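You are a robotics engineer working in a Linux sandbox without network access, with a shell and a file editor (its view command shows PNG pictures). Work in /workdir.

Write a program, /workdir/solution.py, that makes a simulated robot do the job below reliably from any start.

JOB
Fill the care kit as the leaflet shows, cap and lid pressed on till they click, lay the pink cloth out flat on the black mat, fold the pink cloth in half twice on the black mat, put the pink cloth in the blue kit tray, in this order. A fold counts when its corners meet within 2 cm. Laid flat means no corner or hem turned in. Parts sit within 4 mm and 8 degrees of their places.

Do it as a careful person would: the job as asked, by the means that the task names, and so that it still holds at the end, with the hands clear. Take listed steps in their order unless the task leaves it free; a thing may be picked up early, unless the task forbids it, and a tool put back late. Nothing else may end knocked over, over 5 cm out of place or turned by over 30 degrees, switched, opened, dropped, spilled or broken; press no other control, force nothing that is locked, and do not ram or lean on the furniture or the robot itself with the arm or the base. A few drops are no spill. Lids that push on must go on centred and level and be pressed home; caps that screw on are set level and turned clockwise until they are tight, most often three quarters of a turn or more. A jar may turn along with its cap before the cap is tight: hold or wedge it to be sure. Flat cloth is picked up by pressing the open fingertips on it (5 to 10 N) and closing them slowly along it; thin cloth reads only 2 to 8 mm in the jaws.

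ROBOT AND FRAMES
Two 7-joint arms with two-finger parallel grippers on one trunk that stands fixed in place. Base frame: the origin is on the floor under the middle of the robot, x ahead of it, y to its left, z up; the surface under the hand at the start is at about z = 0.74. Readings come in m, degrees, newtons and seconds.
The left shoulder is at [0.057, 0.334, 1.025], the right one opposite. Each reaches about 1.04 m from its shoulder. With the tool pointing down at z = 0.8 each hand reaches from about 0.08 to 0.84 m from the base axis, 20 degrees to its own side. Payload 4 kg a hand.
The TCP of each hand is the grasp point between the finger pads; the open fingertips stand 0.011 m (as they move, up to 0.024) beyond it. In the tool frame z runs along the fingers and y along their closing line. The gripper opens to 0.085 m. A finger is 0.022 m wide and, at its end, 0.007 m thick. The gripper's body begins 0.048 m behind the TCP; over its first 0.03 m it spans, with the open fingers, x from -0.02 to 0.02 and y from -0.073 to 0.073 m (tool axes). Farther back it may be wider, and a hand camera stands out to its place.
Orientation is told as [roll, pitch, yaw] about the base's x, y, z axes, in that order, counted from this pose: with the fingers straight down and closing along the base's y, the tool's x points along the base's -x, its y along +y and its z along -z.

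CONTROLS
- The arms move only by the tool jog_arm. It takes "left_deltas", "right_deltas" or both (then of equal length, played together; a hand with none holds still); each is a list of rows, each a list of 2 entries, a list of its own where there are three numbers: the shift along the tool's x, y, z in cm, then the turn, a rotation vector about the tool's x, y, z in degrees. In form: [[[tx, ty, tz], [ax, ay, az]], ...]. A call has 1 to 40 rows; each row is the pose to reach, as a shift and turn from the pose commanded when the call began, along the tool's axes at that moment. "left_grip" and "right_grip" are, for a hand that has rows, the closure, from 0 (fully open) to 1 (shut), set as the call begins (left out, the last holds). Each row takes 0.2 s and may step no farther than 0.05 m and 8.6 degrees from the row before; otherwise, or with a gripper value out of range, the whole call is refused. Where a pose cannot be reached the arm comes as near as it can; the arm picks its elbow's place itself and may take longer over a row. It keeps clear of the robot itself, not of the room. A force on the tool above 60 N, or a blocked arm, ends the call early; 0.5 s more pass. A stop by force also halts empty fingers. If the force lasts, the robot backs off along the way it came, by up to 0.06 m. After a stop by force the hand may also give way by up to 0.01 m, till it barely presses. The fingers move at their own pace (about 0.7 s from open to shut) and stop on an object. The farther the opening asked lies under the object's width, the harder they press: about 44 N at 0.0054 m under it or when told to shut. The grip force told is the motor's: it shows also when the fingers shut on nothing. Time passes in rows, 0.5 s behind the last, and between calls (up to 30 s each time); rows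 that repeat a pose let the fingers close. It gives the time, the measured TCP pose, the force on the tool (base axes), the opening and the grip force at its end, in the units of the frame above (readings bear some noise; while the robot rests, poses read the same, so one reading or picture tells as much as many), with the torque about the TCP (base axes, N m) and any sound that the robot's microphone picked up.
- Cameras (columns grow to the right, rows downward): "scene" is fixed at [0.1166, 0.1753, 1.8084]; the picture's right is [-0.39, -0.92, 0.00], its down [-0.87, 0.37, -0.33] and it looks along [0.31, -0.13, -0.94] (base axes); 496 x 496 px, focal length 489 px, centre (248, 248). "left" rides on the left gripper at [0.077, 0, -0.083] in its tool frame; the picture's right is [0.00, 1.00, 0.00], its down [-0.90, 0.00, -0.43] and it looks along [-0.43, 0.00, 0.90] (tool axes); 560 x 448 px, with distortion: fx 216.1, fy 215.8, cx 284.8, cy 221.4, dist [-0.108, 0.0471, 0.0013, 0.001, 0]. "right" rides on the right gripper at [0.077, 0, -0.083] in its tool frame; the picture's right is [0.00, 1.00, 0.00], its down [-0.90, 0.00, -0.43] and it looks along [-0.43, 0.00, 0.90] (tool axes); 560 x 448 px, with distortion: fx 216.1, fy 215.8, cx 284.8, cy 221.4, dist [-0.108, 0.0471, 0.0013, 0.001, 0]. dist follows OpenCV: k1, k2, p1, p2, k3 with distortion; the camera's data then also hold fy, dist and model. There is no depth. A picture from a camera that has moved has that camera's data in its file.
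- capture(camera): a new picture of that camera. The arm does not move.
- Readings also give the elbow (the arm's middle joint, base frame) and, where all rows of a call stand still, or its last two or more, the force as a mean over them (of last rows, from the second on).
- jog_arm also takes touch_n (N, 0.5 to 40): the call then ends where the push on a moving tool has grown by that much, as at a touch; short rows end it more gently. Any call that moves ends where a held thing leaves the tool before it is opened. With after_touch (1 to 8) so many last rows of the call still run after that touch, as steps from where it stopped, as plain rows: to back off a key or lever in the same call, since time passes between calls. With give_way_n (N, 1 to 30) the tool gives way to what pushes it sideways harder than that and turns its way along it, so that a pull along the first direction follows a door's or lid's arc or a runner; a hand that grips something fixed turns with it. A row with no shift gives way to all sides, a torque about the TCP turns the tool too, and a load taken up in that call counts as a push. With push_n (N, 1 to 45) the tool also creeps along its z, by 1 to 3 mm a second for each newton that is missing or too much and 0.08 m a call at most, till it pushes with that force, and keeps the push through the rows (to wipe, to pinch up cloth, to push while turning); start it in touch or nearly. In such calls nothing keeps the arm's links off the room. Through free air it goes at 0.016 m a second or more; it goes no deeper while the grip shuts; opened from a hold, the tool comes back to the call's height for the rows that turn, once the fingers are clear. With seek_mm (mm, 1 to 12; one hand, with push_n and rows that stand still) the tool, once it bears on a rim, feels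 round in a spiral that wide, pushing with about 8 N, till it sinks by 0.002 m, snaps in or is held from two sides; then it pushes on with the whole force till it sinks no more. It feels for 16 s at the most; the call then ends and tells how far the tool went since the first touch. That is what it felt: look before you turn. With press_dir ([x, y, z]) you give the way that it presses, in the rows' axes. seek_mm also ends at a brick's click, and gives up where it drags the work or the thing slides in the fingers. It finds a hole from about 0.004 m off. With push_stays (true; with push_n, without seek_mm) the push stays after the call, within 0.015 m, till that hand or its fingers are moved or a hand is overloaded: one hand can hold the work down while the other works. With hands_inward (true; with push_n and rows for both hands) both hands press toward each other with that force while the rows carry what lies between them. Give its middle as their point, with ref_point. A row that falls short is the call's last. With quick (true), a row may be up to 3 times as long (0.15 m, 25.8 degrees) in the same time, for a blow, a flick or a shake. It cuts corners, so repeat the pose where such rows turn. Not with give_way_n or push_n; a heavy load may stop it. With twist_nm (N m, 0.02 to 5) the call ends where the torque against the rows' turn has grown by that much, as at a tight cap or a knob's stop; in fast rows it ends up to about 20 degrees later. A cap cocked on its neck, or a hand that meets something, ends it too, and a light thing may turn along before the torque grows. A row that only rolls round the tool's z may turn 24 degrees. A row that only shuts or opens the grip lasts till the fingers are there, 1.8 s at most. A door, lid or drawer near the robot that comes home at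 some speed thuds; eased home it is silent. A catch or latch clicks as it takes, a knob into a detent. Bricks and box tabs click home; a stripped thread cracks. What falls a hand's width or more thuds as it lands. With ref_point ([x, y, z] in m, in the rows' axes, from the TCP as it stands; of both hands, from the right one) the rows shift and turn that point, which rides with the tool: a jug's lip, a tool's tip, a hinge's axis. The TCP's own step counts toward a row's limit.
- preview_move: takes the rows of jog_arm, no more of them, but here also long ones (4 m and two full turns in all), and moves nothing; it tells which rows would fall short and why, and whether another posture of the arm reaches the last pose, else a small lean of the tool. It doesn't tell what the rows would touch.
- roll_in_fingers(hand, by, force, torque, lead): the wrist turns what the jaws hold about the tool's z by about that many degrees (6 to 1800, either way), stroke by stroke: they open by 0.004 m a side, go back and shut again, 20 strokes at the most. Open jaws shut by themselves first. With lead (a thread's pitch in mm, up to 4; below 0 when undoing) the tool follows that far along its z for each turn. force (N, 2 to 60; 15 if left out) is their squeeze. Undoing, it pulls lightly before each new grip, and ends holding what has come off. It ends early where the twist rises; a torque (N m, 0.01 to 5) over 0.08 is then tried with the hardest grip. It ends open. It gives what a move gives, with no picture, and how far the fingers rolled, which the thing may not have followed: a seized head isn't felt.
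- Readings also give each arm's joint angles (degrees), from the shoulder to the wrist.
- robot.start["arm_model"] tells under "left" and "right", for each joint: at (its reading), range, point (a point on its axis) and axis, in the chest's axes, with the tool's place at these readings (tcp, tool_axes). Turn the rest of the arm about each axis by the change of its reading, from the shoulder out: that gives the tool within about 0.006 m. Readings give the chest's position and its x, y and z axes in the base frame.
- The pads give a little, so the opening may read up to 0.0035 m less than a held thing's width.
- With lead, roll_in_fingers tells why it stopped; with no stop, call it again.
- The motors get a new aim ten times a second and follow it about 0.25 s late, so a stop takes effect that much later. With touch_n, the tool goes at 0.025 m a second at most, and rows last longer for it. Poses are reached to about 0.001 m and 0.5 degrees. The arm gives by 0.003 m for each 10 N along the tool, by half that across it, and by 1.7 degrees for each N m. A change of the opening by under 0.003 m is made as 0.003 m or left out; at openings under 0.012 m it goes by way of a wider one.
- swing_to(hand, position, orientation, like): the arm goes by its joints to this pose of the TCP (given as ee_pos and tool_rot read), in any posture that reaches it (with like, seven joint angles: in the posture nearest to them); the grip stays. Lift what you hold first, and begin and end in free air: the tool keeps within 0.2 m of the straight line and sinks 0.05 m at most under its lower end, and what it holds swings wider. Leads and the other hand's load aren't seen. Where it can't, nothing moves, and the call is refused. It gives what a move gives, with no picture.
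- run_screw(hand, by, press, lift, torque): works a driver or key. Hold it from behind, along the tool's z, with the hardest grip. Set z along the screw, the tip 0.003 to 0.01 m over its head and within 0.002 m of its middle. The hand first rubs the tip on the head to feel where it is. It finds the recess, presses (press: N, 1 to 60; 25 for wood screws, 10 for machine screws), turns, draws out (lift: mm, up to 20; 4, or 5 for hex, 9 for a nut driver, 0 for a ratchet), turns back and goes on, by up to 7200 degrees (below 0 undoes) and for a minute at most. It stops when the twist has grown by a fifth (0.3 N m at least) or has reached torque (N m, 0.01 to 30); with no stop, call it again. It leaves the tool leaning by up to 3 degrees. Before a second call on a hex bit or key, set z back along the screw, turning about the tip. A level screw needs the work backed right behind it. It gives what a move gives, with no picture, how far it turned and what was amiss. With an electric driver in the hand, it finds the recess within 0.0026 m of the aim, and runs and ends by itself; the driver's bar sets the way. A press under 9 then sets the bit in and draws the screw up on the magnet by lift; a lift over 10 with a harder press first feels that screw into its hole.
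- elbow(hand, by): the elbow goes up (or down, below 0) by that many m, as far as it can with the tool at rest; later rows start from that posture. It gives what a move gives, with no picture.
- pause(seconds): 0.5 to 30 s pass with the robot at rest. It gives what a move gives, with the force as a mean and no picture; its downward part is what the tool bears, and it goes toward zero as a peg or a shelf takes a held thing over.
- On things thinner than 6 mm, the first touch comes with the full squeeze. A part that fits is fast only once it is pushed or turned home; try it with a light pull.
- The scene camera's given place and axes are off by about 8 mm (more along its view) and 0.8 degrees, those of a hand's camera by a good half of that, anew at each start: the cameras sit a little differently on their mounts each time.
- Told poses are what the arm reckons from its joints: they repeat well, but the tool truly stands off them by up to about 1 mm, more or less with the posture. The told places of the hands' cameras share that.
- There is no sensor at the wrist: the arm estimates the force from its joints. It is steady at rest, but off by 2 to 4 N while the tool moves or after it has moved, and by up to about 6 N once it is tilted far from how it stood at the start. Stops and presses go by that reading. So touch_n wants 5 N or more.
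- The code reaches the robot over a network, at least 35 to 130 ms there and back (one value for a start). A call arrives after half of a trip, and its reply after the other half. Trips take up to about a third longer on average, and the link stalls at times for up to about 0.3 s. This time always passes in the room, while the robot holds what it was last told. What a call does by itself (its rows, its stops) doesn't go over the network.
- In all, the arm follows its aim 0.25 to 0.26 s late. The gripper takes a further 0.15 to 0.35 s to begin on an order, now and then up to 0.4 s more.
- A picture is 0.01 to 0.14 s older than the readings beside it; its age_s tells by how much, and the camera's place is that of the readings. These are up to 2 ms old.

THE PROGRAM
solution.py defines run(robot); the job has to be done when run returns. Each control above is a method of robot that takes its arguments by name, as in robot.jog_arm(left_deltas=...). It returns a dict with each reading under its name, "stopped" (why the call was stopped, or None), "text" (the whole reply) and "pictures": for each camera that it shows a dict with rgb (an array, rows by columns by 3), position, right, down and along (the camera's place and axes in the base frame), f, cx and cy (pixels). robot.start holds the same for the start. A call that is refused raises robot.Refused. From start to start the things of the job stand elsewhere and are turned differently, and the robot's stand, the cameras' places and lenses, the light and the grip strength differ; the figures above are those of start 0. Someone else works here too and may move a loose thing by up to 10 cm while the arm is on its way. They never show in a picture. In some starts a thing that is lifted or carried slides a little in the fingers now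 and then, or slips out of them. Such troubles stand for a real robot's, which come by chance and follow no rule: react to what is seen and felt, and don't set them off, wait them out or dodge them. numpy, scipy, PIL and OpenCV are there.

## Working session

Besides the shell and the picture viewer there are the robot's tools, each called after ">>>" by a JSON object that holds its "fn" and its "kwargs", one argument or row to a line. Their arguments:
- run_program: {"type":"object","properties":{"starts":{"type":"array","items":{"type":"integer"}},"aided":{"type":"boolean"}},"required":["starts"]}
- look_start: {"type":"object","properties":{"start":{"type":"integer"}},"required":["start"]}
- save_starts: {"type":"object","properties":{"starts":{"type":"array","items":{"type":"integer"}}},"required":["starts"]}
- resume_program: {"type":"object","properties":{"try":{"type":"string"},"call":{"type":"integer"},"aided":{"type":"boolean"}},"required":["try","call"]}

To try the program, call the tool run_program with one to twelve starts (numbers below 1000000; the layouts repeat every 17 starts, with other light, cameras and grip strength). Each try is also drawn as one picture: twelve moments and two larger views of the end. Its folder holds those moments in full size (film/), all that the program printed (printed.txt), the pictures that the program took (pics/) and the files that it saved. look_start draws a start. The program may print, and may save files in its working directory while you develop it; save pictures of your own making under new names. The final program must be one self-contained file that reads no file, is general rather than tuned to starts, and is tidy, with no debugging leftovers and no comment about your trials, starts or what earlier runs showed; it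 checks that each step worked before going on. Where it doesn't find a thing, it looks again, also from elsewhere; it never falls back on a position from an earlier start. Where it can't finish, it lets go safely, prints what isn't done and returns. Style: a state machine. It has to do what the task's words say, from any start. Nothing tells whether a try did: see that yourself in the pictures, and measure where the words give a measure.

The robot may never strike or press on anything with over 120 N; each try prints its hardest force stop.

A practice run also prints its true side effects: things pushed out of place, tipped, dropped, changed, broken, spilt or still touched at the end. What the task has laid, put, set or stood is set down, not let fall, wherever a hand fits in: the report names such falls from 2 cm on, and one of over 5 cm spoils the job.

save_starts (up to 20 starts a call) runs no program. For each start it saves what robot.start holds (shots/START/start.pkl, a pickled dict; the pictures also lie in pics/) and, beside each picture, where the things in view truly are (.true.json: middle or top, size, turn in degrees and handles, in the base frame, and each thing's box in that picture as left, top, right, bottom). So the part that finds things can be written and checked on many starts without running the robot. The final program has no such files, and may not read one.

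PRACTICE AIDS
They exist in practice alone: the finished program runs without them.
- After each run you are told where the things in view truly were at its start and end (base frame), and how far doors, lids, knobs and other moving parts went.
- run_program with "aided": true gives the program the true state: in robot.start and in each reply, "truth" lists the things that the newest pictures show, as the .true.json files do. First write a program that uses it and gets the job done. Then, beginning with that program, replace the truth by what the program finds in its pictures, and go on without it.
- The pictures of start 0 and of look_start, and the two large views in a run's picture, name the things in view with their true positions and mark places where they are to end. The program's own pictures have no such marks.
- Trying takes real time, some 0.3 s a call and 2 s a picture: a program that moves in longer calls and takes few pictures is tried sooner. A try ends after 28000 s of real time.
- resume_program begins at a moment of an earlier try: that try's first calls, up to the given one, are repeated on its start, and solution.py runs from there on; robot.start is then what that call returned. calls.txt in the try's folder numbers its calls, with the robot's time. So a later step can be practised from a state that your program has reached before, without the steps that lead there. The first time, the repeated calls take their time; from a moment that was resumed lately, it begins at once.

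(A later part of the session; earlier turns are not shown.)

```bash
cd /workdir; cat src/00_head.py src/10_hands.py
```

```text
"""Fills the care kit, then lays the pink cloth flat, folds it twice and puts it in the tray.

The job is a state machine (class Job). Every state looks before it acts and looks again
afterwards; what it sees decides which state comes next. Lengths are in m, angles in degrees.
"""
import itertools
import math
from dataclasses import dataclass, replace

import cv2
import numpy as np
from scipy.ndimage import distance_transform_edt, gaussian_filter1d, map_coordinates
from scipy.optimize import least_squares
from scipy.spatial.transform import Rotation

TABLE = 0.74
UP = np.array([0.0, 0.0, 1.0])
SHOULDER = {'left': np.array([0.06, 0.33, 1.025]), 'right': np.array([0.06, -0.33, 1.025])}
CAMERA_ON_TOOL = np.array([0.077, 0.0, -0.083])
FULL_OPENING = 0.085


# ---------------------------------------------------------------------------- geometry

def norm(v):
    return np.linalg.norm(v, axis=-1)


def unit(v):
    return v / norm(v)[..., None]


def bearing(v):
    return math.degrees(math.atan2(v[1], v[0]))


def towards(angle):
    return np.array([math.cos(math.radians(angle)), math.sin(math.radians(angle)), 0.0])


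def wrap(angle):
    return (angle + 180) % 360 - 180


def at(point, z):
    return np.array([point[0], point[1], z], float)


def spin(angle):
    c, s, _ = towards(angle)
    return np.array([[c, -s, 0], [s, c, 0], [0, 0, 1]])


def ring(count):
    """Level unit vectors all the way round."""
    return np.array([towards(360 * k / count) for k in range(count)])


def grid(half, step):
    """Level offsets that cover a square, row by row."""
    ticks = np.arange(-half, half + step / 2, step)
    return np.stack(np.meshgrid(ticks, ticks, [0.0], indexing='ij'), -1).reshape(-1, 3)


def square(values):
    """Values that belong to a grid, as an image."""
    return values.reshape(2 * (math.isqrt(len(values)),) + values.shape[1:])


def ramp(value, zero, one):
    """0 at zero, 1 at one, a straight line between them."""
    return np.clip((value - zero) / (one - zero), 0, 1)


@dataclass(frozen=True, eq=False)
class Place:
    """Where a flat thing lies and how it is turned."""
    origin: np.ndarray
    turn: float = 0.0

    def world(self, local):
        return self.origin + np.asarray(local) @ spin(self.turn).T

    def local(self, point):
        return (point - self.origin) @ spin(self.turn)


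# ---------------------------------------------------------------------------- hands

SHORT = 'the hand fell short'


class Interrupted(Exception):
    """A move did not get where it should: something was in the way, or left the fingers."""


class GiveUp(Exception):
    """The job cannot be finished."""


def tip_length(opening):
    """How far the fingertips stand beyond the grasp point."""
    return 0.0245 - 0.0135 * (opening / FULL_OPENING) ** 3


def hand_pieces(opening):
    """Points all over each piece of the hand (fingers, body, wrist, camera), in the tool's axes."""
    gap, tip = opening / 2, tip_length(opening)
    boxes = [((-0.011, 0.011), (gap, gap + 0.008), (-0.016, tip)),
             ((-0.012, 0.012), (gap, gap + 0.018), (-0.026, -0.012)),
             ((-0.020, 0.020), (gap * 0.8, gap + 0.032), (-0.048, -0.026)),
             ((-0.020, 0.020), (0, 0.073), (-0.080, -0.048)),
             ((-0.040, 0.040), (0, 0.060), (-0.200, -0.080)),
             ((0.040, 0.100), (0, 0.030), (-0.120, -0.066))]
    halves = [np.array(list(itertools.product(*(np.linspace(low, high, 2 + int((high - low) / 0.014))
                                                for low, high in box)))) for box in boxes]
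    return [half * [1, side, 1] for half in halves for side in (1, -1)]


@dataclass(frozen=True, eq=False)
class Pose:
    """A hand's grasp point. Its camera stands out toward heading and the fingers close across that;
    pitch leans the fingers toward the heading, roll to the left of it."""
    point: np.ndarray
    heading: float = 0.0
    pitch: float = 0.0
    roll: float = 0.0

    @property
    def angles(self):
        return np.array([self.heading, self.pitch, self.roll])

    @property
    def axes(self):
        turn = Rotation.from_euler('xyz', [self.roll, -self.pitch, self.heading], degrees=True)
        return turn.as_matrix() * [1, -1, -1]

    @property
    def tip(self):
        return self.point + self.axes[:, 2] * tip_length(0)

    def shifted(self, shift):
        return replace(self, point=self.point + shift)

    def at_least(self, z):
        return self.shifted(UP * max(0, z - self.point[2]))

    def holding(self, on_tool, point):
        """The same attitude, with the point on_tool (in the tool's axes) at point."""
        return replace(self, point=point - self.axes @ on_tool)

    def blend(self, other, share):
        return Pose(self.point + (other.point - self.point) * share,
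                    *(self.angles + (other.angles - self.angles) * share))


def azimuth(hand, point):
    return bearing(point - SHOULDER[hand])


def reachable(hand, pose):
    wrist = norm(pose.point - 0.31 * pose.axes[:, 2] - SHOULDER[hand])
    return 0.28 < wrist < 0.712 and abs(pose.heading - azimuth(hand, pose.point)) <= 135


LEANS = sorted(itertools.product(range(-60, 61, 3), repeat=2), key=lambda lean: math.hypot(*lean))


def reaching(hand, on_tool, point, heading, pitch=0.0):
    """The pose that has on_tool at point and leans no more than the arm needs."""
    poses = (Pose(point, heading, pitch + p, r).holding(on_tool, point) for p, r in LEANS)
    return next((pose for pose in poses if reachable(hand, pose)), Pose(point, heading, pitch).holding(on_tool, point))


class Hands:
    """Both arms, moved in base coordinates."""

    def __init__(self, robot):
        self.robot = robot
        self.reading = robot.start
        self.mounts = {hand: np.zeros(6) for hand in SHOULDER}
        self.pose = {hand: self.measured(hand) for hand in SHOULDER}  # as last commanded

    def measured(self, hand):
        point = np.array(self.reading[hand + '_ee_pos'], float)
        roll, pitch, yaw = self.reading[hand + '_tool_rot']
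        ahead = azimuth(hand, point)
        return Pose(point, ahead + wrap(yaw + 180 - ahead), pitch, -roll)

    def track(self, hand, aim):
        """Keeps the commanded pose, and lets the readings slowly correct it."""
        now = self.measured(hand)
        close = norm(now.point - aim.point) < 0.002 and norm(now.angles - aim.angles) < 1.2
        self.pose[hand] = aim.blend(now, 0.2) if close else now

    def opening(self, hand):
        return self.reading[hand + '_gripper_width']

    def look(self, hand):
        picture = self.robot.capture(camera=hand)['pictures'][hand]
        return View(picture, self.measured(hand), self.opening(hand), self.mounts[hand])

    def heard_click(self):
        return any(word in self.reading['text'].partition('heard')[2] for word in ('snap', 'click'))

    def play(self, paths, opening=None, **options):
        """Runs a list of poses for each hand, one a row. Returns why it stopped early, or None."""
        for first in range(0, len(next(iter(paths.values()))), 40):
            call = {}
            for hand, path in paths.items():
                now = self.pose[hand]
                call[hand + '_deltas'] = [[((pose.point - now.point) @ now.axes * 100).tolist(),
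                                           Rotation.from_matrix(now.axes.T @ pose.axes).as_rotvec(degrees=True).tolist()]
                                          for pose in path[first:first + 40]]
                if opening is not None:
                    call[hand + '_grip'] = float(np.clip(1 - opening / FULL_OPENING, 0, 1))
            self.reading = self.robot.jog_arm(**call, **options)
            for hand, path in paths.items():
                aim = path[first:first + 40][-1]
                self.track(hand, aim)
                if self.reading['stopped'] or norm(self.pose[hand].point - aim.point) > 0.008 and 'push_n' not in options:
                    return self.reading['stopped'] or SHORT
        return None

    def paths(self, ways, step):
        """Straight lines through each hand's waypoints, cut into rows that keep the hands in step."""
        ways = {hand: [self.pose[hand]] + (way if isinstance(way, list) else [way]) for hand, way in ways.items()}
        paths = {hand: [] for hand in ways}
        for k in range(1, len(next(iter(ways.values())))):
            rows = max(math.ceil(max(norm(way[k].point - way[k - 1].point) / step,
                                     norm(way[k].angles - way[k - 1].angles) / 7.2, 0.01)) for way in ways.values())
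            for hand, way in ways.items():
                paths[hand] += [way[k - 1].blend(way[k], (row + 1) / rows) for row in range(rows)]
        return paths

    def move(self, step=0.04, opening=None, **ways):
        """Moves through free air; a hand is given a pose or a list of them."""
        paths = self.paths(ways, step)
        stopped = self.play({hand: path + path[-1:] for hand, path in paths.items()}, opening)
        if stopped == SHORT:  # after a press the arm's aim lies deeper than its readings
            stopped = self.play(self.paths({hand: path[-1] for hand, path in paths.items()}, step), opening)
        if stopped:
            raise Interrupted(stopped)

    def feel(self, hand, pose, force=6):
        """Moves slowly toward pose; tells whether the hand met something on the way."""
        return bool(self.play(self.paths({hand: pose}, 0.004), touch_n=force))

    def press(self, hand, force, rows, opening=None, **options):
        """Presses straight down through the rows: a list of poses, or a number of rows to stand still for."""
        now = self.pose[hand]
        path = [now] * rows if isinstance(rows, int) else rows
        return self.play({hand: path}, opening, push_n=force, press_dir=(-UP @ now.axes).tolist(), **options)

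    def set_opening(self, opening, *hands):
        self.play({hand: [self.pose[hand]] for hand in hands}, opening)

    def swing(self, hand, pose):
        """Goes to pose by the joints, elbow up and the wrist in the middle of its range."""
        sign, ahead = (1 if hand == 'right' else -1), azimuth(hand, pose.point)
        self.reading = self.robot.swing_to(
            hand=hand, position=pose.point.tolist(), orientation=[-pose.roll, pose.pitch, wrap(pose.heading + 180)],
            like=[sign * ahead, 0, 0, 105, 0, 55, sign * (pose.heading - ahead)])
        self.track(hand, pose)
```

```bash
cd /workdir; cat src/60_clothjob.py
```

```text
@dataclass(frozen=True)
class Grip:
    """A way to pinch cloth at its edge, with the outer finger beside it and the inner one on it."""
    opening: float
    outside: float  # how far from the edge the outer finger starts
    drop: float  # how much lower than the inner finger the outer one is kept
    follow: float  # the share of the closing that the hand follows inward; at a half the inner finger stays put


ONE_LAYER = Grip(0.035, 0.005, 0.0, 0.0)
TWO_LAYERS = Grip(0.036, 0.002, 0.0035, 0.5)
FOUR_LAYERS = Grip(0.045, 0.006, 0.004, 0.5)
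INSET = 0.014  # from a corner to the middle of the fingers that hold it


@dataclass(frozen=True, eq=False)
class Hold:
    """A pinch: the open hand's pose on the cloth, and the way from its outer finger to its inner one."""
    pose: Pose
    inward: np.ndarray
    grip: Grip
    turn: float = 0.0  # what the hand has to turn by afterwards
    cost: float = 0.0

    def closed_to(self, opening):
        pose, grip = self.pose, self.grip
        spot = pose.point + pose.axes[:, 2] * tip_length(grip.opening) + self.inward * (grip.opening - opening) * grip.follow
        roll = min(14, math.degrees(math.atan2(grip.drop, opening))) * np.sign(self.inward @ towards(pose.heading + 90))
        return replace(pose, roll=roll).holding([0, 0, tip_length(opening)], spot + UP * grip.drop / 2)


class ClothMoves(Machine):
    """What the hands can do with cloth. The left hand does the looking and most of the single-handed work."""

    def __init__(self, hands):
        super().__init__(hands)
        self.mat = self.room = self.shape = None

    def look_at_cloth(self, z=TABLE):
        """Looks at the mat, and from elsewhere if the cloth is not all in view there."""
        best = None
        for x, y in ((0, 0), (0.3, 0.1), (0, -0.3), (0.1, 0.3), (-0.15, 0)):
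            beyond = max(0, x - 0.14)
            view = self.look_from('left', lookout('left', self.mat.world([x - beyond, y, 0]), 0.42, pitch=8 + 120 * beyond))
            shape, whole = cloth_shape(view, self.mat.world([x, y, 0]), self.room, z)
            if shape and (whole or best is None or shape.area > best.area):
                best = shape
            if whole:
                break
        if best is None:
            raise GiveUp('the cloth is nowhere to be seen')
        self.shape = best
        return best

    def come_down(self, hand, pose, opening):
        """Brings the hand over the cloth and down to just above pose."""
        now, back = self.hands.pose[hand], -pose.axes[:, 2]
        above = pose.shifted(back * 0.05 + UP * 0.02)
        high = reaching(hand, np.zeros(3), above.at_least(OVER_PARTS + 0.04).point, pose.heading, pose.pitch)
        way = [high] if now.point[2] > OVER_PARTS else [now.at_least(TABLE + 0.06)]
        self.hands.move(**{hand: way + [above, pose.shifted(UP * 0.014)]}, opening=opening)
        self.hands.move(**{hand: pose.shifted(UP * 0.004)}, step=0.005)

    def slide(self, way):
        """Draws the cloth's top layer along with the shut left fingertips, through the given poses."""
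        self.come_down('left', way[0], 0.0)
        self.hands.press('left', 4, 3)
        sunk = self.hands.pose['left'].point - way[0].point
        path = self.hands.paths({'left': [pose.shifted(sunk) for pose in way[1:]]}, 0.01)['left']
        self.hands.press('left', 4, path)
        self.hands.move(left=self.hands.pose['left'].shifted(UP * 0.04))

    def sliding_way(self, start, end):
        """Poses that take the left fingertips from start to end, or None."""
        points = np.linspace(at(start, TABLE), at(end, TABLE), 2 + int(norm(end - start) / 0.1))
        ahead, ways = azimuth('left', points.mean(0)), []
        for turn in (0, 45, -45, 90, -90):
            way = [self.room.touching('left', point, ahead + turn) for point in points]
            if all(way):
                ways.append((max(norm(pose.angles[1:]) for pose in way) + abs(turn) / 5, way))
                if ways[-1][0] < 20:
                    break
        return min(ways, key=lambda option: option[0])[1] if ways else None

    def holds_at(self, hand, edge, inward, grip, slacks=(0,), turn=0.0):
        """The pinches that the hand can make at this point of an edge."""
        spot = at(edge + inward * (grip.opening / 2 - grip.outside), TABLE)
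        ahead = azimuth(hand, spot)
        for flip, slack in itertools.product((90, -90), slacks):
            heading = ahead + wrap(bearing(inward) + flip + slack - ahead)
            pose = self.room.touching(hand, spot, heading, grip.opening, level=True, most=45)
            if pose:
                cost = abs(slack) / 15 + (pose.pitch / 30) ** 2 + abs(heading - ahead) / 200
                yield Hold(pose, spin(slack) @ inward, grip, turn, cost)

    def best_hold(self, hand, edge, inward, grip):
        hold = min(self.holds_at(hand, edge, inward, grip), key=lambda hold: hold.cost, default=None)
        if hold is None:
            raise GiveUp('the cloth is out of reach')
        return hold

    def pinch(self, hand, hold):
        """Presses the open fingertips down and closes them slowly. Tells whether they hold cloth."""
        self.come_down(hand, hold.closed_to(hold.grip.opening), hold.grip.opening)
        self.hands.press(hand, 7, 4)
        for opening in np.arange(hold.grip.opening - 0.006, 0.0115, -0.006):
            pose = hold.closed_to(opening)
            self.hands.press(hand, 7, [replace(pose, point=at(pose.point, self.hands.pose[hand].point[2]))], opening)
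        self.hands.press(hand, 6, 3, 0.0)
        self.hands.press(hand, 2, 2)
        return self.layers(hand) > 0

    def layers(self, hand):
        """How many thicknesses of cloth the shut fingers hold."""
        return round((self.hands.opening(hand) + 0.0003) / 0.0014 + 0.15)

    def let_go(self, *hands, wipe=np.zeros(3)):
        """Opens the hands a little and takes them off the cloth; the right one goes to rest."""
        self.hands.play({hand: [self.hands.pose[hand]] * 2 for hand in hands}, 0.03)
        self.hands.move(**{hand: [self.hands.pose[hand].shifted(wipe + UP * z) for z in (0, 0.05)] for hand in hands},
                        step=0.015)
        if 'right' in hands:
            now = self.hands.pose['right']
            high = reaching('right', np.zeros(3), now.at_least(OVER_PARTS + 0.08).point - [0.03, 0, 0], now.heading)
            self.hands.move(right=[high, REST['right']])

    def carry(self, stations, step):
        self.hands.move(**{hand: [station[hand] for station in stations] for hand in stations[0]}, step=step)

    def arc(self, holds, starts, ends, stations):
        """For each station (share of the way, height): the hands' poses between their starts and ends."""
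        return [{hand: reaching(hand, [0, 0, tip_length(0)],
                                at(starts[hand] + (ends[hand] - starts[hand]) * share, TABLE + height),
                                hold.pose.heading, hold.pose.pitch * (1 - share))
                 for hand, hold in holds.items()} for share, height in stations]


class ClothJob(ClothMoves):
    """Lays the cloth flat, folds it twice and puts it in the tray."""

    def __init__(self, hands, tray, standing):
        super().__init__(hands)
        self.tray, self.standing = tray, standing
        self.history = []  # (what was done, where) since the cloth last changed much
        self.corners = None  # of the cloth before the last fold

    # ---- finding the mat and the cloth

    def begin(self):
        self.hands.move(right=[self.hands.pose['right'].at_least(OVER_PARTS + 0.05), REST['right']])
        return self.calibrate

    def find_mat(self):
        for spot in ((0.48, 0.2), (0.4, 0.05), (0.55, 0.35), (0.6, 0.1)):
            view = self.look_from('left', lookout('left', spot, 0.48, pitch=10))
            self.mat = spot_mat(view)
            if self.mat:
                return view
        raise GiveUp('the mat is nowhere to be seen')

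    def calibrate(self):
        """Finds how the left camera sits on its hand, and what stands behind the mat."""
        self.count('calibrate', 3)
        views = [self.find_mat()]
        ahead = azimuth('left', self.mat.origin)
        for x, y, height, heading, pitch in ((0, 0, 0.26, ahead + 90, 0), (-0.03, 0, 0.26, ahead - 90, 0),
                                             (0, 0, 0.42, 0, 8), (0.08, -0.1, 0.42, 0, 25), (0.12, 0.15, 0.42, 0, 28)):
            views.append(self.look_from('left', lookout('left', self.mat.world([x, y, 0]), height, heading, pitch)))
        self.mat, mount, share = align(MAT_OUTLINE, self.mat, views, self.hands.mounts['left'])
        if share < 0.6:
            return self.calibrate
        self.hands.mounts['left'] = mount
        self.room = Room(self.mat, views, self.tray, self.standing)
        return self.inspect

    # ---- laying it flat

    def inspect(self):
        """Decides what the cloth needs next."""
        self.count('spread', 7)
        shape = self.look_at_cloth()
        if shape.area > 0.075:
            return self.touch_up
        return self.spread

    def touch_up(self):
        return None

    # ---- folding it

    def crease(self):
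        """Pinches the right hem where the second fold will be held, so that it buckles there when it lies under."""
        near, far, *_ = self.shape.corners()
        inward = np.cross(UP, unit(far - near))
        self.pinch('left', self.best_hold('left', self.shape.hem(-inward, far + (near - far) * CREASE_AT), inward, TWO_LAYERS_CREASE))
        self.let_go('left')
        self.look_at_cloth()
        return self.fold_once

    def fold_once(self):
        """Both hands carry the near corners onto the far ones."""
        self.corners = near_right, far_right, far_left, near_left = self.shape.corners()
        across = unit(near_left - near_right)
        inward = np.cross(across, UP)
        edges = {'left': near_left - across * INSET, 'right': near_right + across * INSET}
        holds = {hand: self.best_hold(hand, edge, inward, ONE_LAYER) for hand, edge in edges.items()}
        for hand, hold in holds.items():
            if not self.pinch(hand, hold):
                self.let_go(*{'left', hand})
                return self.inspect
        starts = {hand: self.hands.pose[hand].tip for hand in holds}
        ends = {'left': far_left - across * INSET - inward * SHORT1, 'right': far_right + across * INSET - inward * SHORT1}
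        self.carry(self.arc(holds, starts, ends, ((0.12, 0.05), (0.4, 0.1))), 0.025)
        view = self.hands.look('left')
        for hand, first, last in (('left', 0.08, 0.3), ('right', 0.7, 0.92)):
            ends[hand] += inward * hem_shift(view, far_left + np.linspace(first, last, 9)[:, None] * (far_right - far_left), inward)
        self.carry(self.arc(holds, starts, ends, ((0.7, 0.09), (0.95, 0.04), (1, 0.009))), 0.02)
        self.let_go('left', 'right', wipe=inward * WIPE1)
        return self.check_once

    def check_once(self):
        self.look_at_cloth(TABLE + 0.003)
        return self.fold_twice

    def fold_twice(self):
        """The left hand carries the right end onto the left one."""
        self.corners = near_right, far_right, far_left, near_left = self.shape.corners()
        inward = unit(near_left + far_left - near_right - far_right)
        edge = self.shape.hem(-inward, far_right + unit(near_right - far_right) * CREASE_AT * SIDE)
        holds = {'left': self.best_hold('left', edge, inward, TWO_LAYERS)}
        self.pinch('left', holds['left'])
        starts = {'left': self.hands.pose['left'].tip}
        ends = {'left': far_left + unit(near_left - far_left) * CREASE_AT * SIDE - inward * SHORT2}
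        self.carry(self.arc(holds, starts, ends, ((0.12, 0.045), (0.4, 0.09))), 0.02)
        view = self.hands.look('left')
        ends['left'] += inward * hem_shift(view, far_left + np.linspace(0.2, 0.8, 9)[:, None] * (near_left - far_left), inward)
        self.carry(self.arc(holds, starts, ends, ((0.7, 0.08), (0.95, 0.04), (1, 0.012))), 0.02)
        self.let_go('left', wipe=inward * WIPE2)
        return self.check_twice

    def check_twice(self):
        self.look_at_cloth(TABLE + 0.005)
        return self.stow

    # ---- putting it in the tray

    def stow(self):
        """Draws the folded cloth by its last fold over the tray's rim, so that its layers never hang free."""
        near_right, far_right, *_ = self.shape.corners()
        inward = np.cross(UP, unit(far_right - near_right))
        end = self.tray.world(COMPARTMENT + [0, -0.045, 0])
        hand = 'left' if end[1] + near_right[1] > 0 else 'right'
        if hand == 'right':
            self.hands.move(left=REST['left'])
        hold = self.best_hold(hand, self.shape.hem(-inward, (near_right + far_right) / 2), inward, FOUR_LAYERS)
        self.pinch(hand, hold)
        start = self.hands.pose[hand].tip
        way = [at(start - inward * 0.02, TABLE + 0.025), end + [0, 0.19, 0.045], end + [0, 0.03, 0.045], end + UP * 0.018]
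        self.carry([{hand: reaching(hand, [0, 0, tip_length(0)], point, hold.pose.heading)} for point in way], 0.015)
        self.let_go(hand)
        return self.check_stowed

    def check_stowed(self):
        spot = self.tray.world(COMPARTMENT)
        cloth_shape(self.look_from('left', lookout('left', spot + [0, 0.05, 0], 0.36, pitch=8)), spot, self.room, TABLE + 0.01)

    def recover(self):
        self.hands.set_opening(0.04, 'left', 'right')
        for hand in ('left', 'right'):
            self.hands.move(**{hand: self.hands.pose[hand].at_least(OVER_PARTS + 0.05)})
        self.hands.move(right=REST['right'])
        return self.inspect


CREASE_AT = 0.22
TWO_LAYERS_CREASE = Grip(0.036, 0.003, 0.001, 0.5)
SHORT1, WIPE1, SHORT2, WIPE2 = 0.028, 0.01, 0.03, 0.015
```

```bash
cd /workdir; cat src/20_view.py src/40_cloth.py
```

```text
# ---------------------------------------------------------------------------- pictures

TABLE_COLOUR = np.array([77.0, 145.0, 123.0])
COLOURS = ('table', 'tray', 'grey', 'white', 'dark', 'red', 'orange', 'brown', 'yellow', 'green',
           'blue', 'purple')


def sort_colours(rgb):
    """How well each pixel fits each of COLOURS, with the green table as the white balance."""
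    red, green, blue = np.moveaxis(rgb, -1, 0)
    table = rgb[(green > 1.4 * red) & (green > 0.98 * blue) & (green > 50)]
    gain = TABLE_COLOUR / np.median(table, 0) if len(table) > 500 else 1.0
    balanced = (cv2.GaussianBlur(rgb, (0, 0), 0.6) * gain / 255).astype(np.float32)
    hue, sat, value = np.moveaxis(cv2.cvtColor(balanced, cv2.COLOR_RGB2HSV), -1, 0)

    def tint(middle, half, least):
        return ramp(np.abs(wrap(hue - middle)), half + 8, half) * ramp(sat, least - 0.12, least)

    pale = ramp(sat, 0.36, 0.24)
    glare = np.maximum(tint(42, 20, 0.2), pale) * ramp(value, 0.55, 0.7)
    return np.stack([
        tint(161, 7, 0.33), tint(217, 10, 0.36), pale * ramp(value, 0.22, 0.32),
        pale * ramp(value, 0.36, 0.52), np.maximum(ramp(value, 0.2, 0.13), pale * ramp(value, 0.5, 0.4)),
        tint(0, 9, 0.55), np.maximum(tint(33, 14, 0.3) * ramp(value, 0.4, 0.55), glare), tint(27, 15, 0.42),
        tint(60, 12, 0.5), tint(134, 11, 0.5), tint(212, 10, 0.62), tint(270, 15, 0.28)], -1)


class View:
    """A picture by the camera of the hand at pose. mount (a turn and a shift) corrects the camera's place."""

    def __init__(self, picture, pose, opening, mount):
        self.rgb = picture['rgb'].astype(np.float32)
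        self.told_origin = pose.point + pose.axes @ CAMERA_ON_TOOL
        self.told_axes = Rotation.from_matrix(
            np.array([picture['right'], picture['down'], picture['along']]).T).as_matrix()
        self.focal = np.array([picture['f'], picture.get('fy', picture['f'])])
        self.centre = np.array([picture['cx'], picture['cy']]) - 0.5
        self.dist = np.array(picture.get('dist', np.zeros(5)), float)
        self.remount(mount)
        self.colours = sort_colours(self.rgb)
        hidden = np.pad(np.zeros(np.subtract(self.rgb.shape[:2], 2), np.uint8), 1, constant_values=1)
        for piece in hand_pieces(opening)[:8]:
            pixels = self.project(pose.point + piece @ pose.axes.T)
            cv2.fillConvexPoly(hidden, cv2.convexHull(pixels.astype(np.int32)), 1)
        self.free = cv2.dilate(hidden, np.ones((9, 9))) == 0

    def remount(self, mount):
        self.axes = self.told_axes @ Rotation.from_rotvec(mount[:3]).as_matrix()
        self.origin = self.told_origin + self.told_axes @ mount[3:]

    def project(self, points):
        local = (points - self.origin) @ self.axes
        depth = np.maximum(local[..., 2], 1e-3)
        x, y = local[..., 0] / depth, local[..., 1] / depth
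        k1, k2, p1, p2, k3 = self.dist
        r2 = np.minimum(x * x + y * y, 6.0)
        gain = 1 + r2 * (k1 + r2 * (k2 + r2 * k3))
        bent = np.stack([x * gain + 2 * p1 * x * y + p2 * (r2 + 2 * x * x),
                         y * gain + 2 * p2 * x * y + p1 * (r2 + 2 * y * y)], -1)
        return bent * self.focal + self.centre

    def pixels(self, points):
        u, v = np.moveaxis(np.rint(self.project(points).clip(-1, 1e4)).astype(int), -1, 0)
        return v.clip(0, self.rgb.shape[0] - 1), u.clip(0, self.rgb.shape[1] - 1)

    def shows(self, points):
        return self.free[self.pixels(points)]

    def sample(self, image, points):
        pixels = np.moveaxis(self.project(points)[..., ::-1], -1, 0)
        return map_coordinates(image, pixels, order=1, mode='nearest')

    def colour_at(self, points, colour):
        """How well the points fit a colour, given by its name or by one number for each point."""
        return self.colours[(*self.pixels(points), COLOURS.index(colour) if isinstance(colour, str) else colour)]

    def edges(self, image, points, normals, span):
        """For each point: how far along its normal the image rises most steeply, and by how much."""
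        step = 0.0002
        offsets = np.arange(-span - 0.002, span + 0.002, step)
        profile = self.sample(image, points[:, None] + offsets[:, None] * normals[:, None])
        slope = gaussian_filter1d(profile, 3.0, axis=1, order=1, mode='nearest')
        peak = slope[:, 10:-10].argmax(1) + 10
        before, top, after = (slope[np.arange(len(points)), peak + k] for k in (-1, 0, 1))
        fine = np.clip(0.5 * (before - after) / np.minimum(before - 2 * top + after, -1e-9), -1, 1)
        clear = (top >= before) & (top >= after) & self.shows(points)
        return offsets[peak] + step * fine, top * clear


def opened(mask, size):
    """The mask without what is thinner than size."""
    return cv2.morphologyEx(mask.astype(np.uint8), cv2.MORPH_OPEN, np.ones((size, size))) > 0


def largest(mask):
    """The mask's largest connected patch."""
    count, labels, stats, _ = cv2.connectedComponentsWithStats(mask.astype(np.uint8))
    return labels == 1 + stats[1:, cv2.CC_STAT_AREA].argmax() if count > 1 else mask


def spot_rectangle(view, colour, z, least_area):
    """The middle, the sides and the turn of the largest patch of this colour at height z, or None."""
    cells = at(view.origin, z) + grid(0.5, 0.005)
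    patch = cells[largest(opened(square(view.shows(cells) & (view.colour_at(cells, colour) > 0.5)), 7)).ravel()]
    return cv2.minAreaRect(patch[:, :2].astype(np.float32)) if len(patch) * 0.005 ** 2 > least_area else None


@dataclass(frozen=True, eq=False)
class Outline:
    """Points on a thing's edges, in its own frame; the normals lead to where shade(rgb) is higher."""
    points: np.ndarray
    normals: np.ndarray
    shade: np.ndarray


def rectangle(low, high, z):
    """Points on a rectangle's sides, clear of its corners, and their outward normals."""
    points, normals = [], []
    for along, across in ((0, 1), (1, 0)):
        for side, sign in ((low, -1), (high, 1)):
            for t in np.linspace(low[along] + 0.015, high[along] - 0.015, 24):
                points.append(np.eye(3)[along] * t + np.eye(3)[across] * side[across] + UP * z)
                normals.append(np.eye(3)[across] * sign)
    return np.array(points), np.array(normals)


def align(outline, place, views, mount=None):
    """Moves place till the outline lies on the edges in the views; corrects mount too if given.

    Returns the place, the mount and the share of the outline in view that found its edge.
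    """
    def placed(x):
        return Place(at(x[:2], place.origin[2]), math.degrees(x[2]))

    def misfits(x):
        moved = placed(x).world(outline.points)
        found = [] if mount is None else [x[3:6] / 0.03, x[6:] / 0.02]
        for view, (keep, pixels, across) in zip(views, seen):
            if mount is not None:
                view.remount(x[3:])
            found.append(((view.project(moved[keep]) - pixels) * across).sum(1))
        return np.concatenate(found)

    x = np.r_[place.origin[:2], math.radians(place.turn), [] if mount is None else mount]
    for span in (0.014, 0.008, 0.004, 0.002, 0.002):
        points, normals = placed(x).world(outline.points), outline.normals @ spin(placed(x).turn).T
        seen = []
        for view in views:
            offsets, strength = view.edges(view.rgb @ outline.shade, points, normals, span)
            keep = strength > 0.35
            edge = (points + offsets[:, None] * normals)[keep]
            pixels = view.project(edge)
            tangent = unit(view.project(edge + 0.001 * np.cross(UP, normals[keep])) - pixels)
            seen.append((keep, pixels, tangent[:, ::-1] * [1, -1]))
        if sum(keep.sum() for keep, _, _ in seen) < 30:
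            return place, mount, 0.0
        x = least_squares(misfits, x, loss='cauchy', f_scale=150 * span, x_scale=0.001).x
    good = (np.abs(misfits(x)) < 0.8).sum() / sum(view.shows(points).sum() for view in views)
    return placed(x), x[3:], good


# ---------------------------------------------------------------------------- the cloth

SIDE = 0.298
MAT_HALF = np.array([0.195, 0.22])
MAT_OUTLINE = Outline(*rectangle(-MAT_HALF, MAT_HALF, 0.0), np.array([-0.5, 1.0, 0.0]))


def spot_mat(view):
    """A rough place of the black mat, or None."""
    black = spot_rectangle(view, 'dark', TABLE, 0.06)
    if black is None or abs(max(black[1]) - 2 * MAT_HALF[1]) > 0.04:
        return None
    middle, sides, turn = black
    return Place(at(middle, TABLE), wrap(2 * (turn + 90 * (sides[0] > sides[1]))) / 2)


def is_pink(rgb):
    red, green, blue = np.moveaxis(rgb, -1, 0)
    excess = 0.65 * red + 0.35 * blue - green
    return (excess > np.maximum(12, 0.12 * red)) & (blue > 0.85 * green) & (red > 0.97 * blue) & (green > 0.35 * red)


class Room:
    """What the hands must keep clear of at the mat: the filled kit, and all that hides the table behind the mat."""

    STEP = 0.005

    def __init__(self, mat, views, tray, standing):
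        self.mat, self.tray, self.standing = mat, tray, standing
        cells = mat.origin + grid(0.6, self.STEP)
        on_mat = self.margin(cells) > -0.005
        free = (cells[:, 0] < mat.origin[0] + 0.13) | (np.abs(tray.local(cells)[:, :2]) < TRAY_HALF + 0.015).all(1)
        for view in views:
            free |= view.shows(cells) & ((view.colour_at(cells, 'table') > 0.4) | is_pink(view.rgb[view.pixels(cells)])
                                         | on_mat & (view.colour_at(cells, 'dark') > 0.5))
        self.first, self.gaps = cells[0], distance_transform_edt(~opened(square(~free), 5)) * self.STEP

    def margin(self, points):
        """How far inside the mat's edges the points lie."""
        return (MAT_HALF - np.abs(self.mat.local(points)[..., :2])).min(-1)

    def gap(self, points):
        """How far the points lie from what stands behind the mat."""
        index = np.rint((points - self.first) / self.STEP).astype(int).clip(0, len(self.gaps) - 1)
        return self.gaps[index[..., 0], index[..., 1]]

    def admits(self, pose, body):
        """Is there room for the hand, given by the points of its body, at pose?"""
        points = pose.point + body @ pose.axes.T
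        return self.gap(points).min() > 0.012 and clearance(points, self.tray, self.standing) > 0.008

    def touching(self, hand, point, heading, opening=0.0, level=False, most=54):
        """The pose with the fingertips on point that leans least, or None. If level, both touch."""
        body = np.vstack(hand_pieces(opening))
        for pitch, roll in LEANS:
            if math.hypot(pitch, roll) > most:
                return None
            if roll == 0 or not level and pitch % 9 == roll % 9 == 0:
                pose = fingertips_on(point, heading, pitch, roll, opening)
                if reachable(hand, pose) and reachable(hand, pose.shifted(UP * 0.04)) and self.admits(pose, body):
                    return pose


def fingertips_on(point, heading, pitch, roll, opening):
    """The pose in which the fingertips' middle is over point and their lowest edge as high as it."""
    pose = Pose(point, heading, pitch, roll)
    edge = np.abs(pose.axes[2, :2]) @ [0.011, opening / 2 + 0.007]
    return pose.holding([0, 0, tip_length(opening)], point + UP * edge)


def line_through(points):
    """A line's middle and direction, and how far the points stray from it."""
    middle = points.mean(0)
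    along = np.linalg.svd(points - middle, full_matrices=False)[2][0]
    along *= np.sign(along @ (points[-1] - points[0]))
    return middle, along, np.abs((points - middle) @ np.cross(UP, along)).max()


def crossing(point, along, other, other_along):
    return point + along * np.linalg.lstsq(np.array([along, -other_along]).T, other - point, rcond=None)[0][0]


def hem_shift(view, points, outward):
    """How far outward the cloth's edge lies from the points where it was."""
    offsets, strength = view.edges(np.maximum(view.rgb @ [1, -1, 0], 0), points, np.tile(-outward, (len(points), 1)), 0.025)
    return -np.median(offsets[strength > 0.3]) if (strength > 0.3).sum() > 3 else 0.0


@dataclass(frozen=True, eq=False)
class Tip:
    """A point where the cloth's outline turns. flaw is near 0 where it looks like a true, flat corner."""
    index: int
    point: np.ndarray
    ahead: np.ndarray  # the outline's direction from here, counterclockwise
    behind: np.ndarray  # and clockwise
    angle: float
    flaw: float


class Shape:
    """The cloth as seen from above. Its outline has a point each mm, counterclockwise."""

    def __init__(self, outline):
        self.outline = outline
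        moments = cv2.moments((outline[:, :2] * 1000).astype(np.float32))
        self.area = moments['m00'] / 1e6
        self.middle = at(np.array([moments['m10'], moments['m01']]) / moments['m00'] / 1000, outline[0, 2])
        behind, ahead = (np.roll(outline, shift, 0) - outline for shift in (14, -14))
        angles = np.degrees(np.arctan2(np.cross(ahead, behind)[:, 2], (ahead * behind).sum(1))) % 360
        self.tips = [self.tip(k) for k in np.flatnonzero(angles < 140)
                     if angles[k] == angles.take(k + np.arange(-12, 13), mode='wrap').min()]

    def stretch(self, index, first, last):
        """The outline's points from first to last mm beyond index."""
        return self.outline.take(index + np.arange(first, last, np.sign(last)), 0, mode='wrap')

    def tip(self, index):
        (middle, ahead, stray), (other, behind, other_stray) = (
            line_through(self.stretch(index, 5 * way, 30 * way)) for way in (1, -1))
        angle = (bearing(behind) - bearing(ahead)) % 360
        apex = crossing(middle, ahead, other, behind)
        blunt = norm(self.stretch(index, -6, 7) - apex).min()
        bowed = max(line_through(self.stretch(index, 5 * way, 70 * way))[2] for way in (1, -1))
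        flaw = (abs(angle - 90) / 10 + max(0, blunt - 0.0015) / 0.001 + max(0, stray - 0.0006, other_stray - 0.0006) / 0.0007
                + min(1.0, max(0, bowed - 0.002) / 0.003))
        return Tip(index, apex if blunt < 0.005 else self.outline[index], ahead, behind, angle, flaw)

    def corners(self):
        """Where the lines of its four sides meet: near right, far right, far left, near left."""
        middle, _, turn = cv2.minAreaRect(self.outline[:, :2].astype(np.float32))
        offsets, sides = self.outline - at(middle, self.middle[2]), []
        for outward in (towards(wrap(4 * turn) / 4 + a) for a in (180, -90, 0, 90)):
            along = offsets @ np.cross(UP, outward)
            side = self.outline[(offsets @ outward > 0) & (np.abs(along) < 0.75 * along.max())]
            x, y, *point = cv2.fitLine(side[:, :2].astype(np.float32) * 1000, cv2.DIST_HUBER, 0, 0.01, 0.01).ravel()
            sides.append((at(point, self.middle[2] * 1000) / 1000, at((x, y), 0)))
        return np.array([crossing(*sides[k], *sides[(k + 1) % 4]) for k in range(4)])

    def hem(self, outward, point):
        """The outline's outermost point on the line through point, as a finger's width meets it."""
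        beside = np.abs((self.outline - point) @ np.cross(UP, outward))
        return point + outward * ((self.outline[beside < beside.min() + 0.01] - point) @ outward).max()

    def share_beyond(self, a, b):
        """The share of the area that lies to the right of the line from a to b."""
        right = np.cross(UP, unit(a - b))
        cut = self.outline - np.minimum((self.outline - a) @ right, 0)[:, None] * right
        return cv2.contourArea(cut[:, :2].astype(np.float32)) / self.area


def cloth_shape(view, middle, room, z=TABLE):
    """The shape of the cloth round middle, or None, and whether all of it is in view."""
    cells = at(middle, z) + grid(0.34, 0.001)
    image = square(np.stack([view.sample(view.rgb[..., k], cells) for k in range(3)], -1))
    red, shown = image[..., 0], square(view.shows(cells))
    glaring = (red > 200) & square((room.margin(cells) > 0) & (room.gap(cells) > 0.01))
    mask = largest(opened(shown & (is_pink(cv2.GaussianBlur(image, (0, 0), 1)) | glaring), 7)).astype(np.uint8)
    if mask.sum() < 3000:
        return None, False
    # The edge lies where the red is halfway between the cloth's and the ground's.
    inside, near = (grow(mask, np.ones((7, 7))) > 0 for grow in (cv2.erode, cv2.dilate))
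    high, low = (cv2.GaussianBlur(red * zone, (0, 0), 4) / (cv2.GaussianBlur(np.float32(zone), (0, 0), 4) + 1e-9)
                 for zone in (inside, ~near))
    mask = inside | near & np.where(high > low + 25, red > (high + low) / 2, mask > 0)
    contour = max(cv2.findContours(mask.astype(np.uint8), cv2.RETR_EXTERNAL, cv2.CHAIN_APPROX_NONE)[0], key=len)[:, 0]
    outline = gaussian_filter1d(square(cells)[contour[:, 1], contour[:, 0]], 1.0, axis=0, mode='wrap')
    outline = outline[::int(np.sign(cv2.contourArea(outline[:, :2].astype(np.float32), True)))]
    outline = np.vstack([outline, outline[:1]])
    run = np.r_[0, np.cumsum(norm(np.diff(outline, axis=0)))]
    outline = np.stack([np.interp(np.arange(0, run[-1], 0.001), run, column) for column in outline.T], -1)
    return Shape(outline), bool(np.pad(shown[1:-1, 1:-1], 1)[near].all())
```

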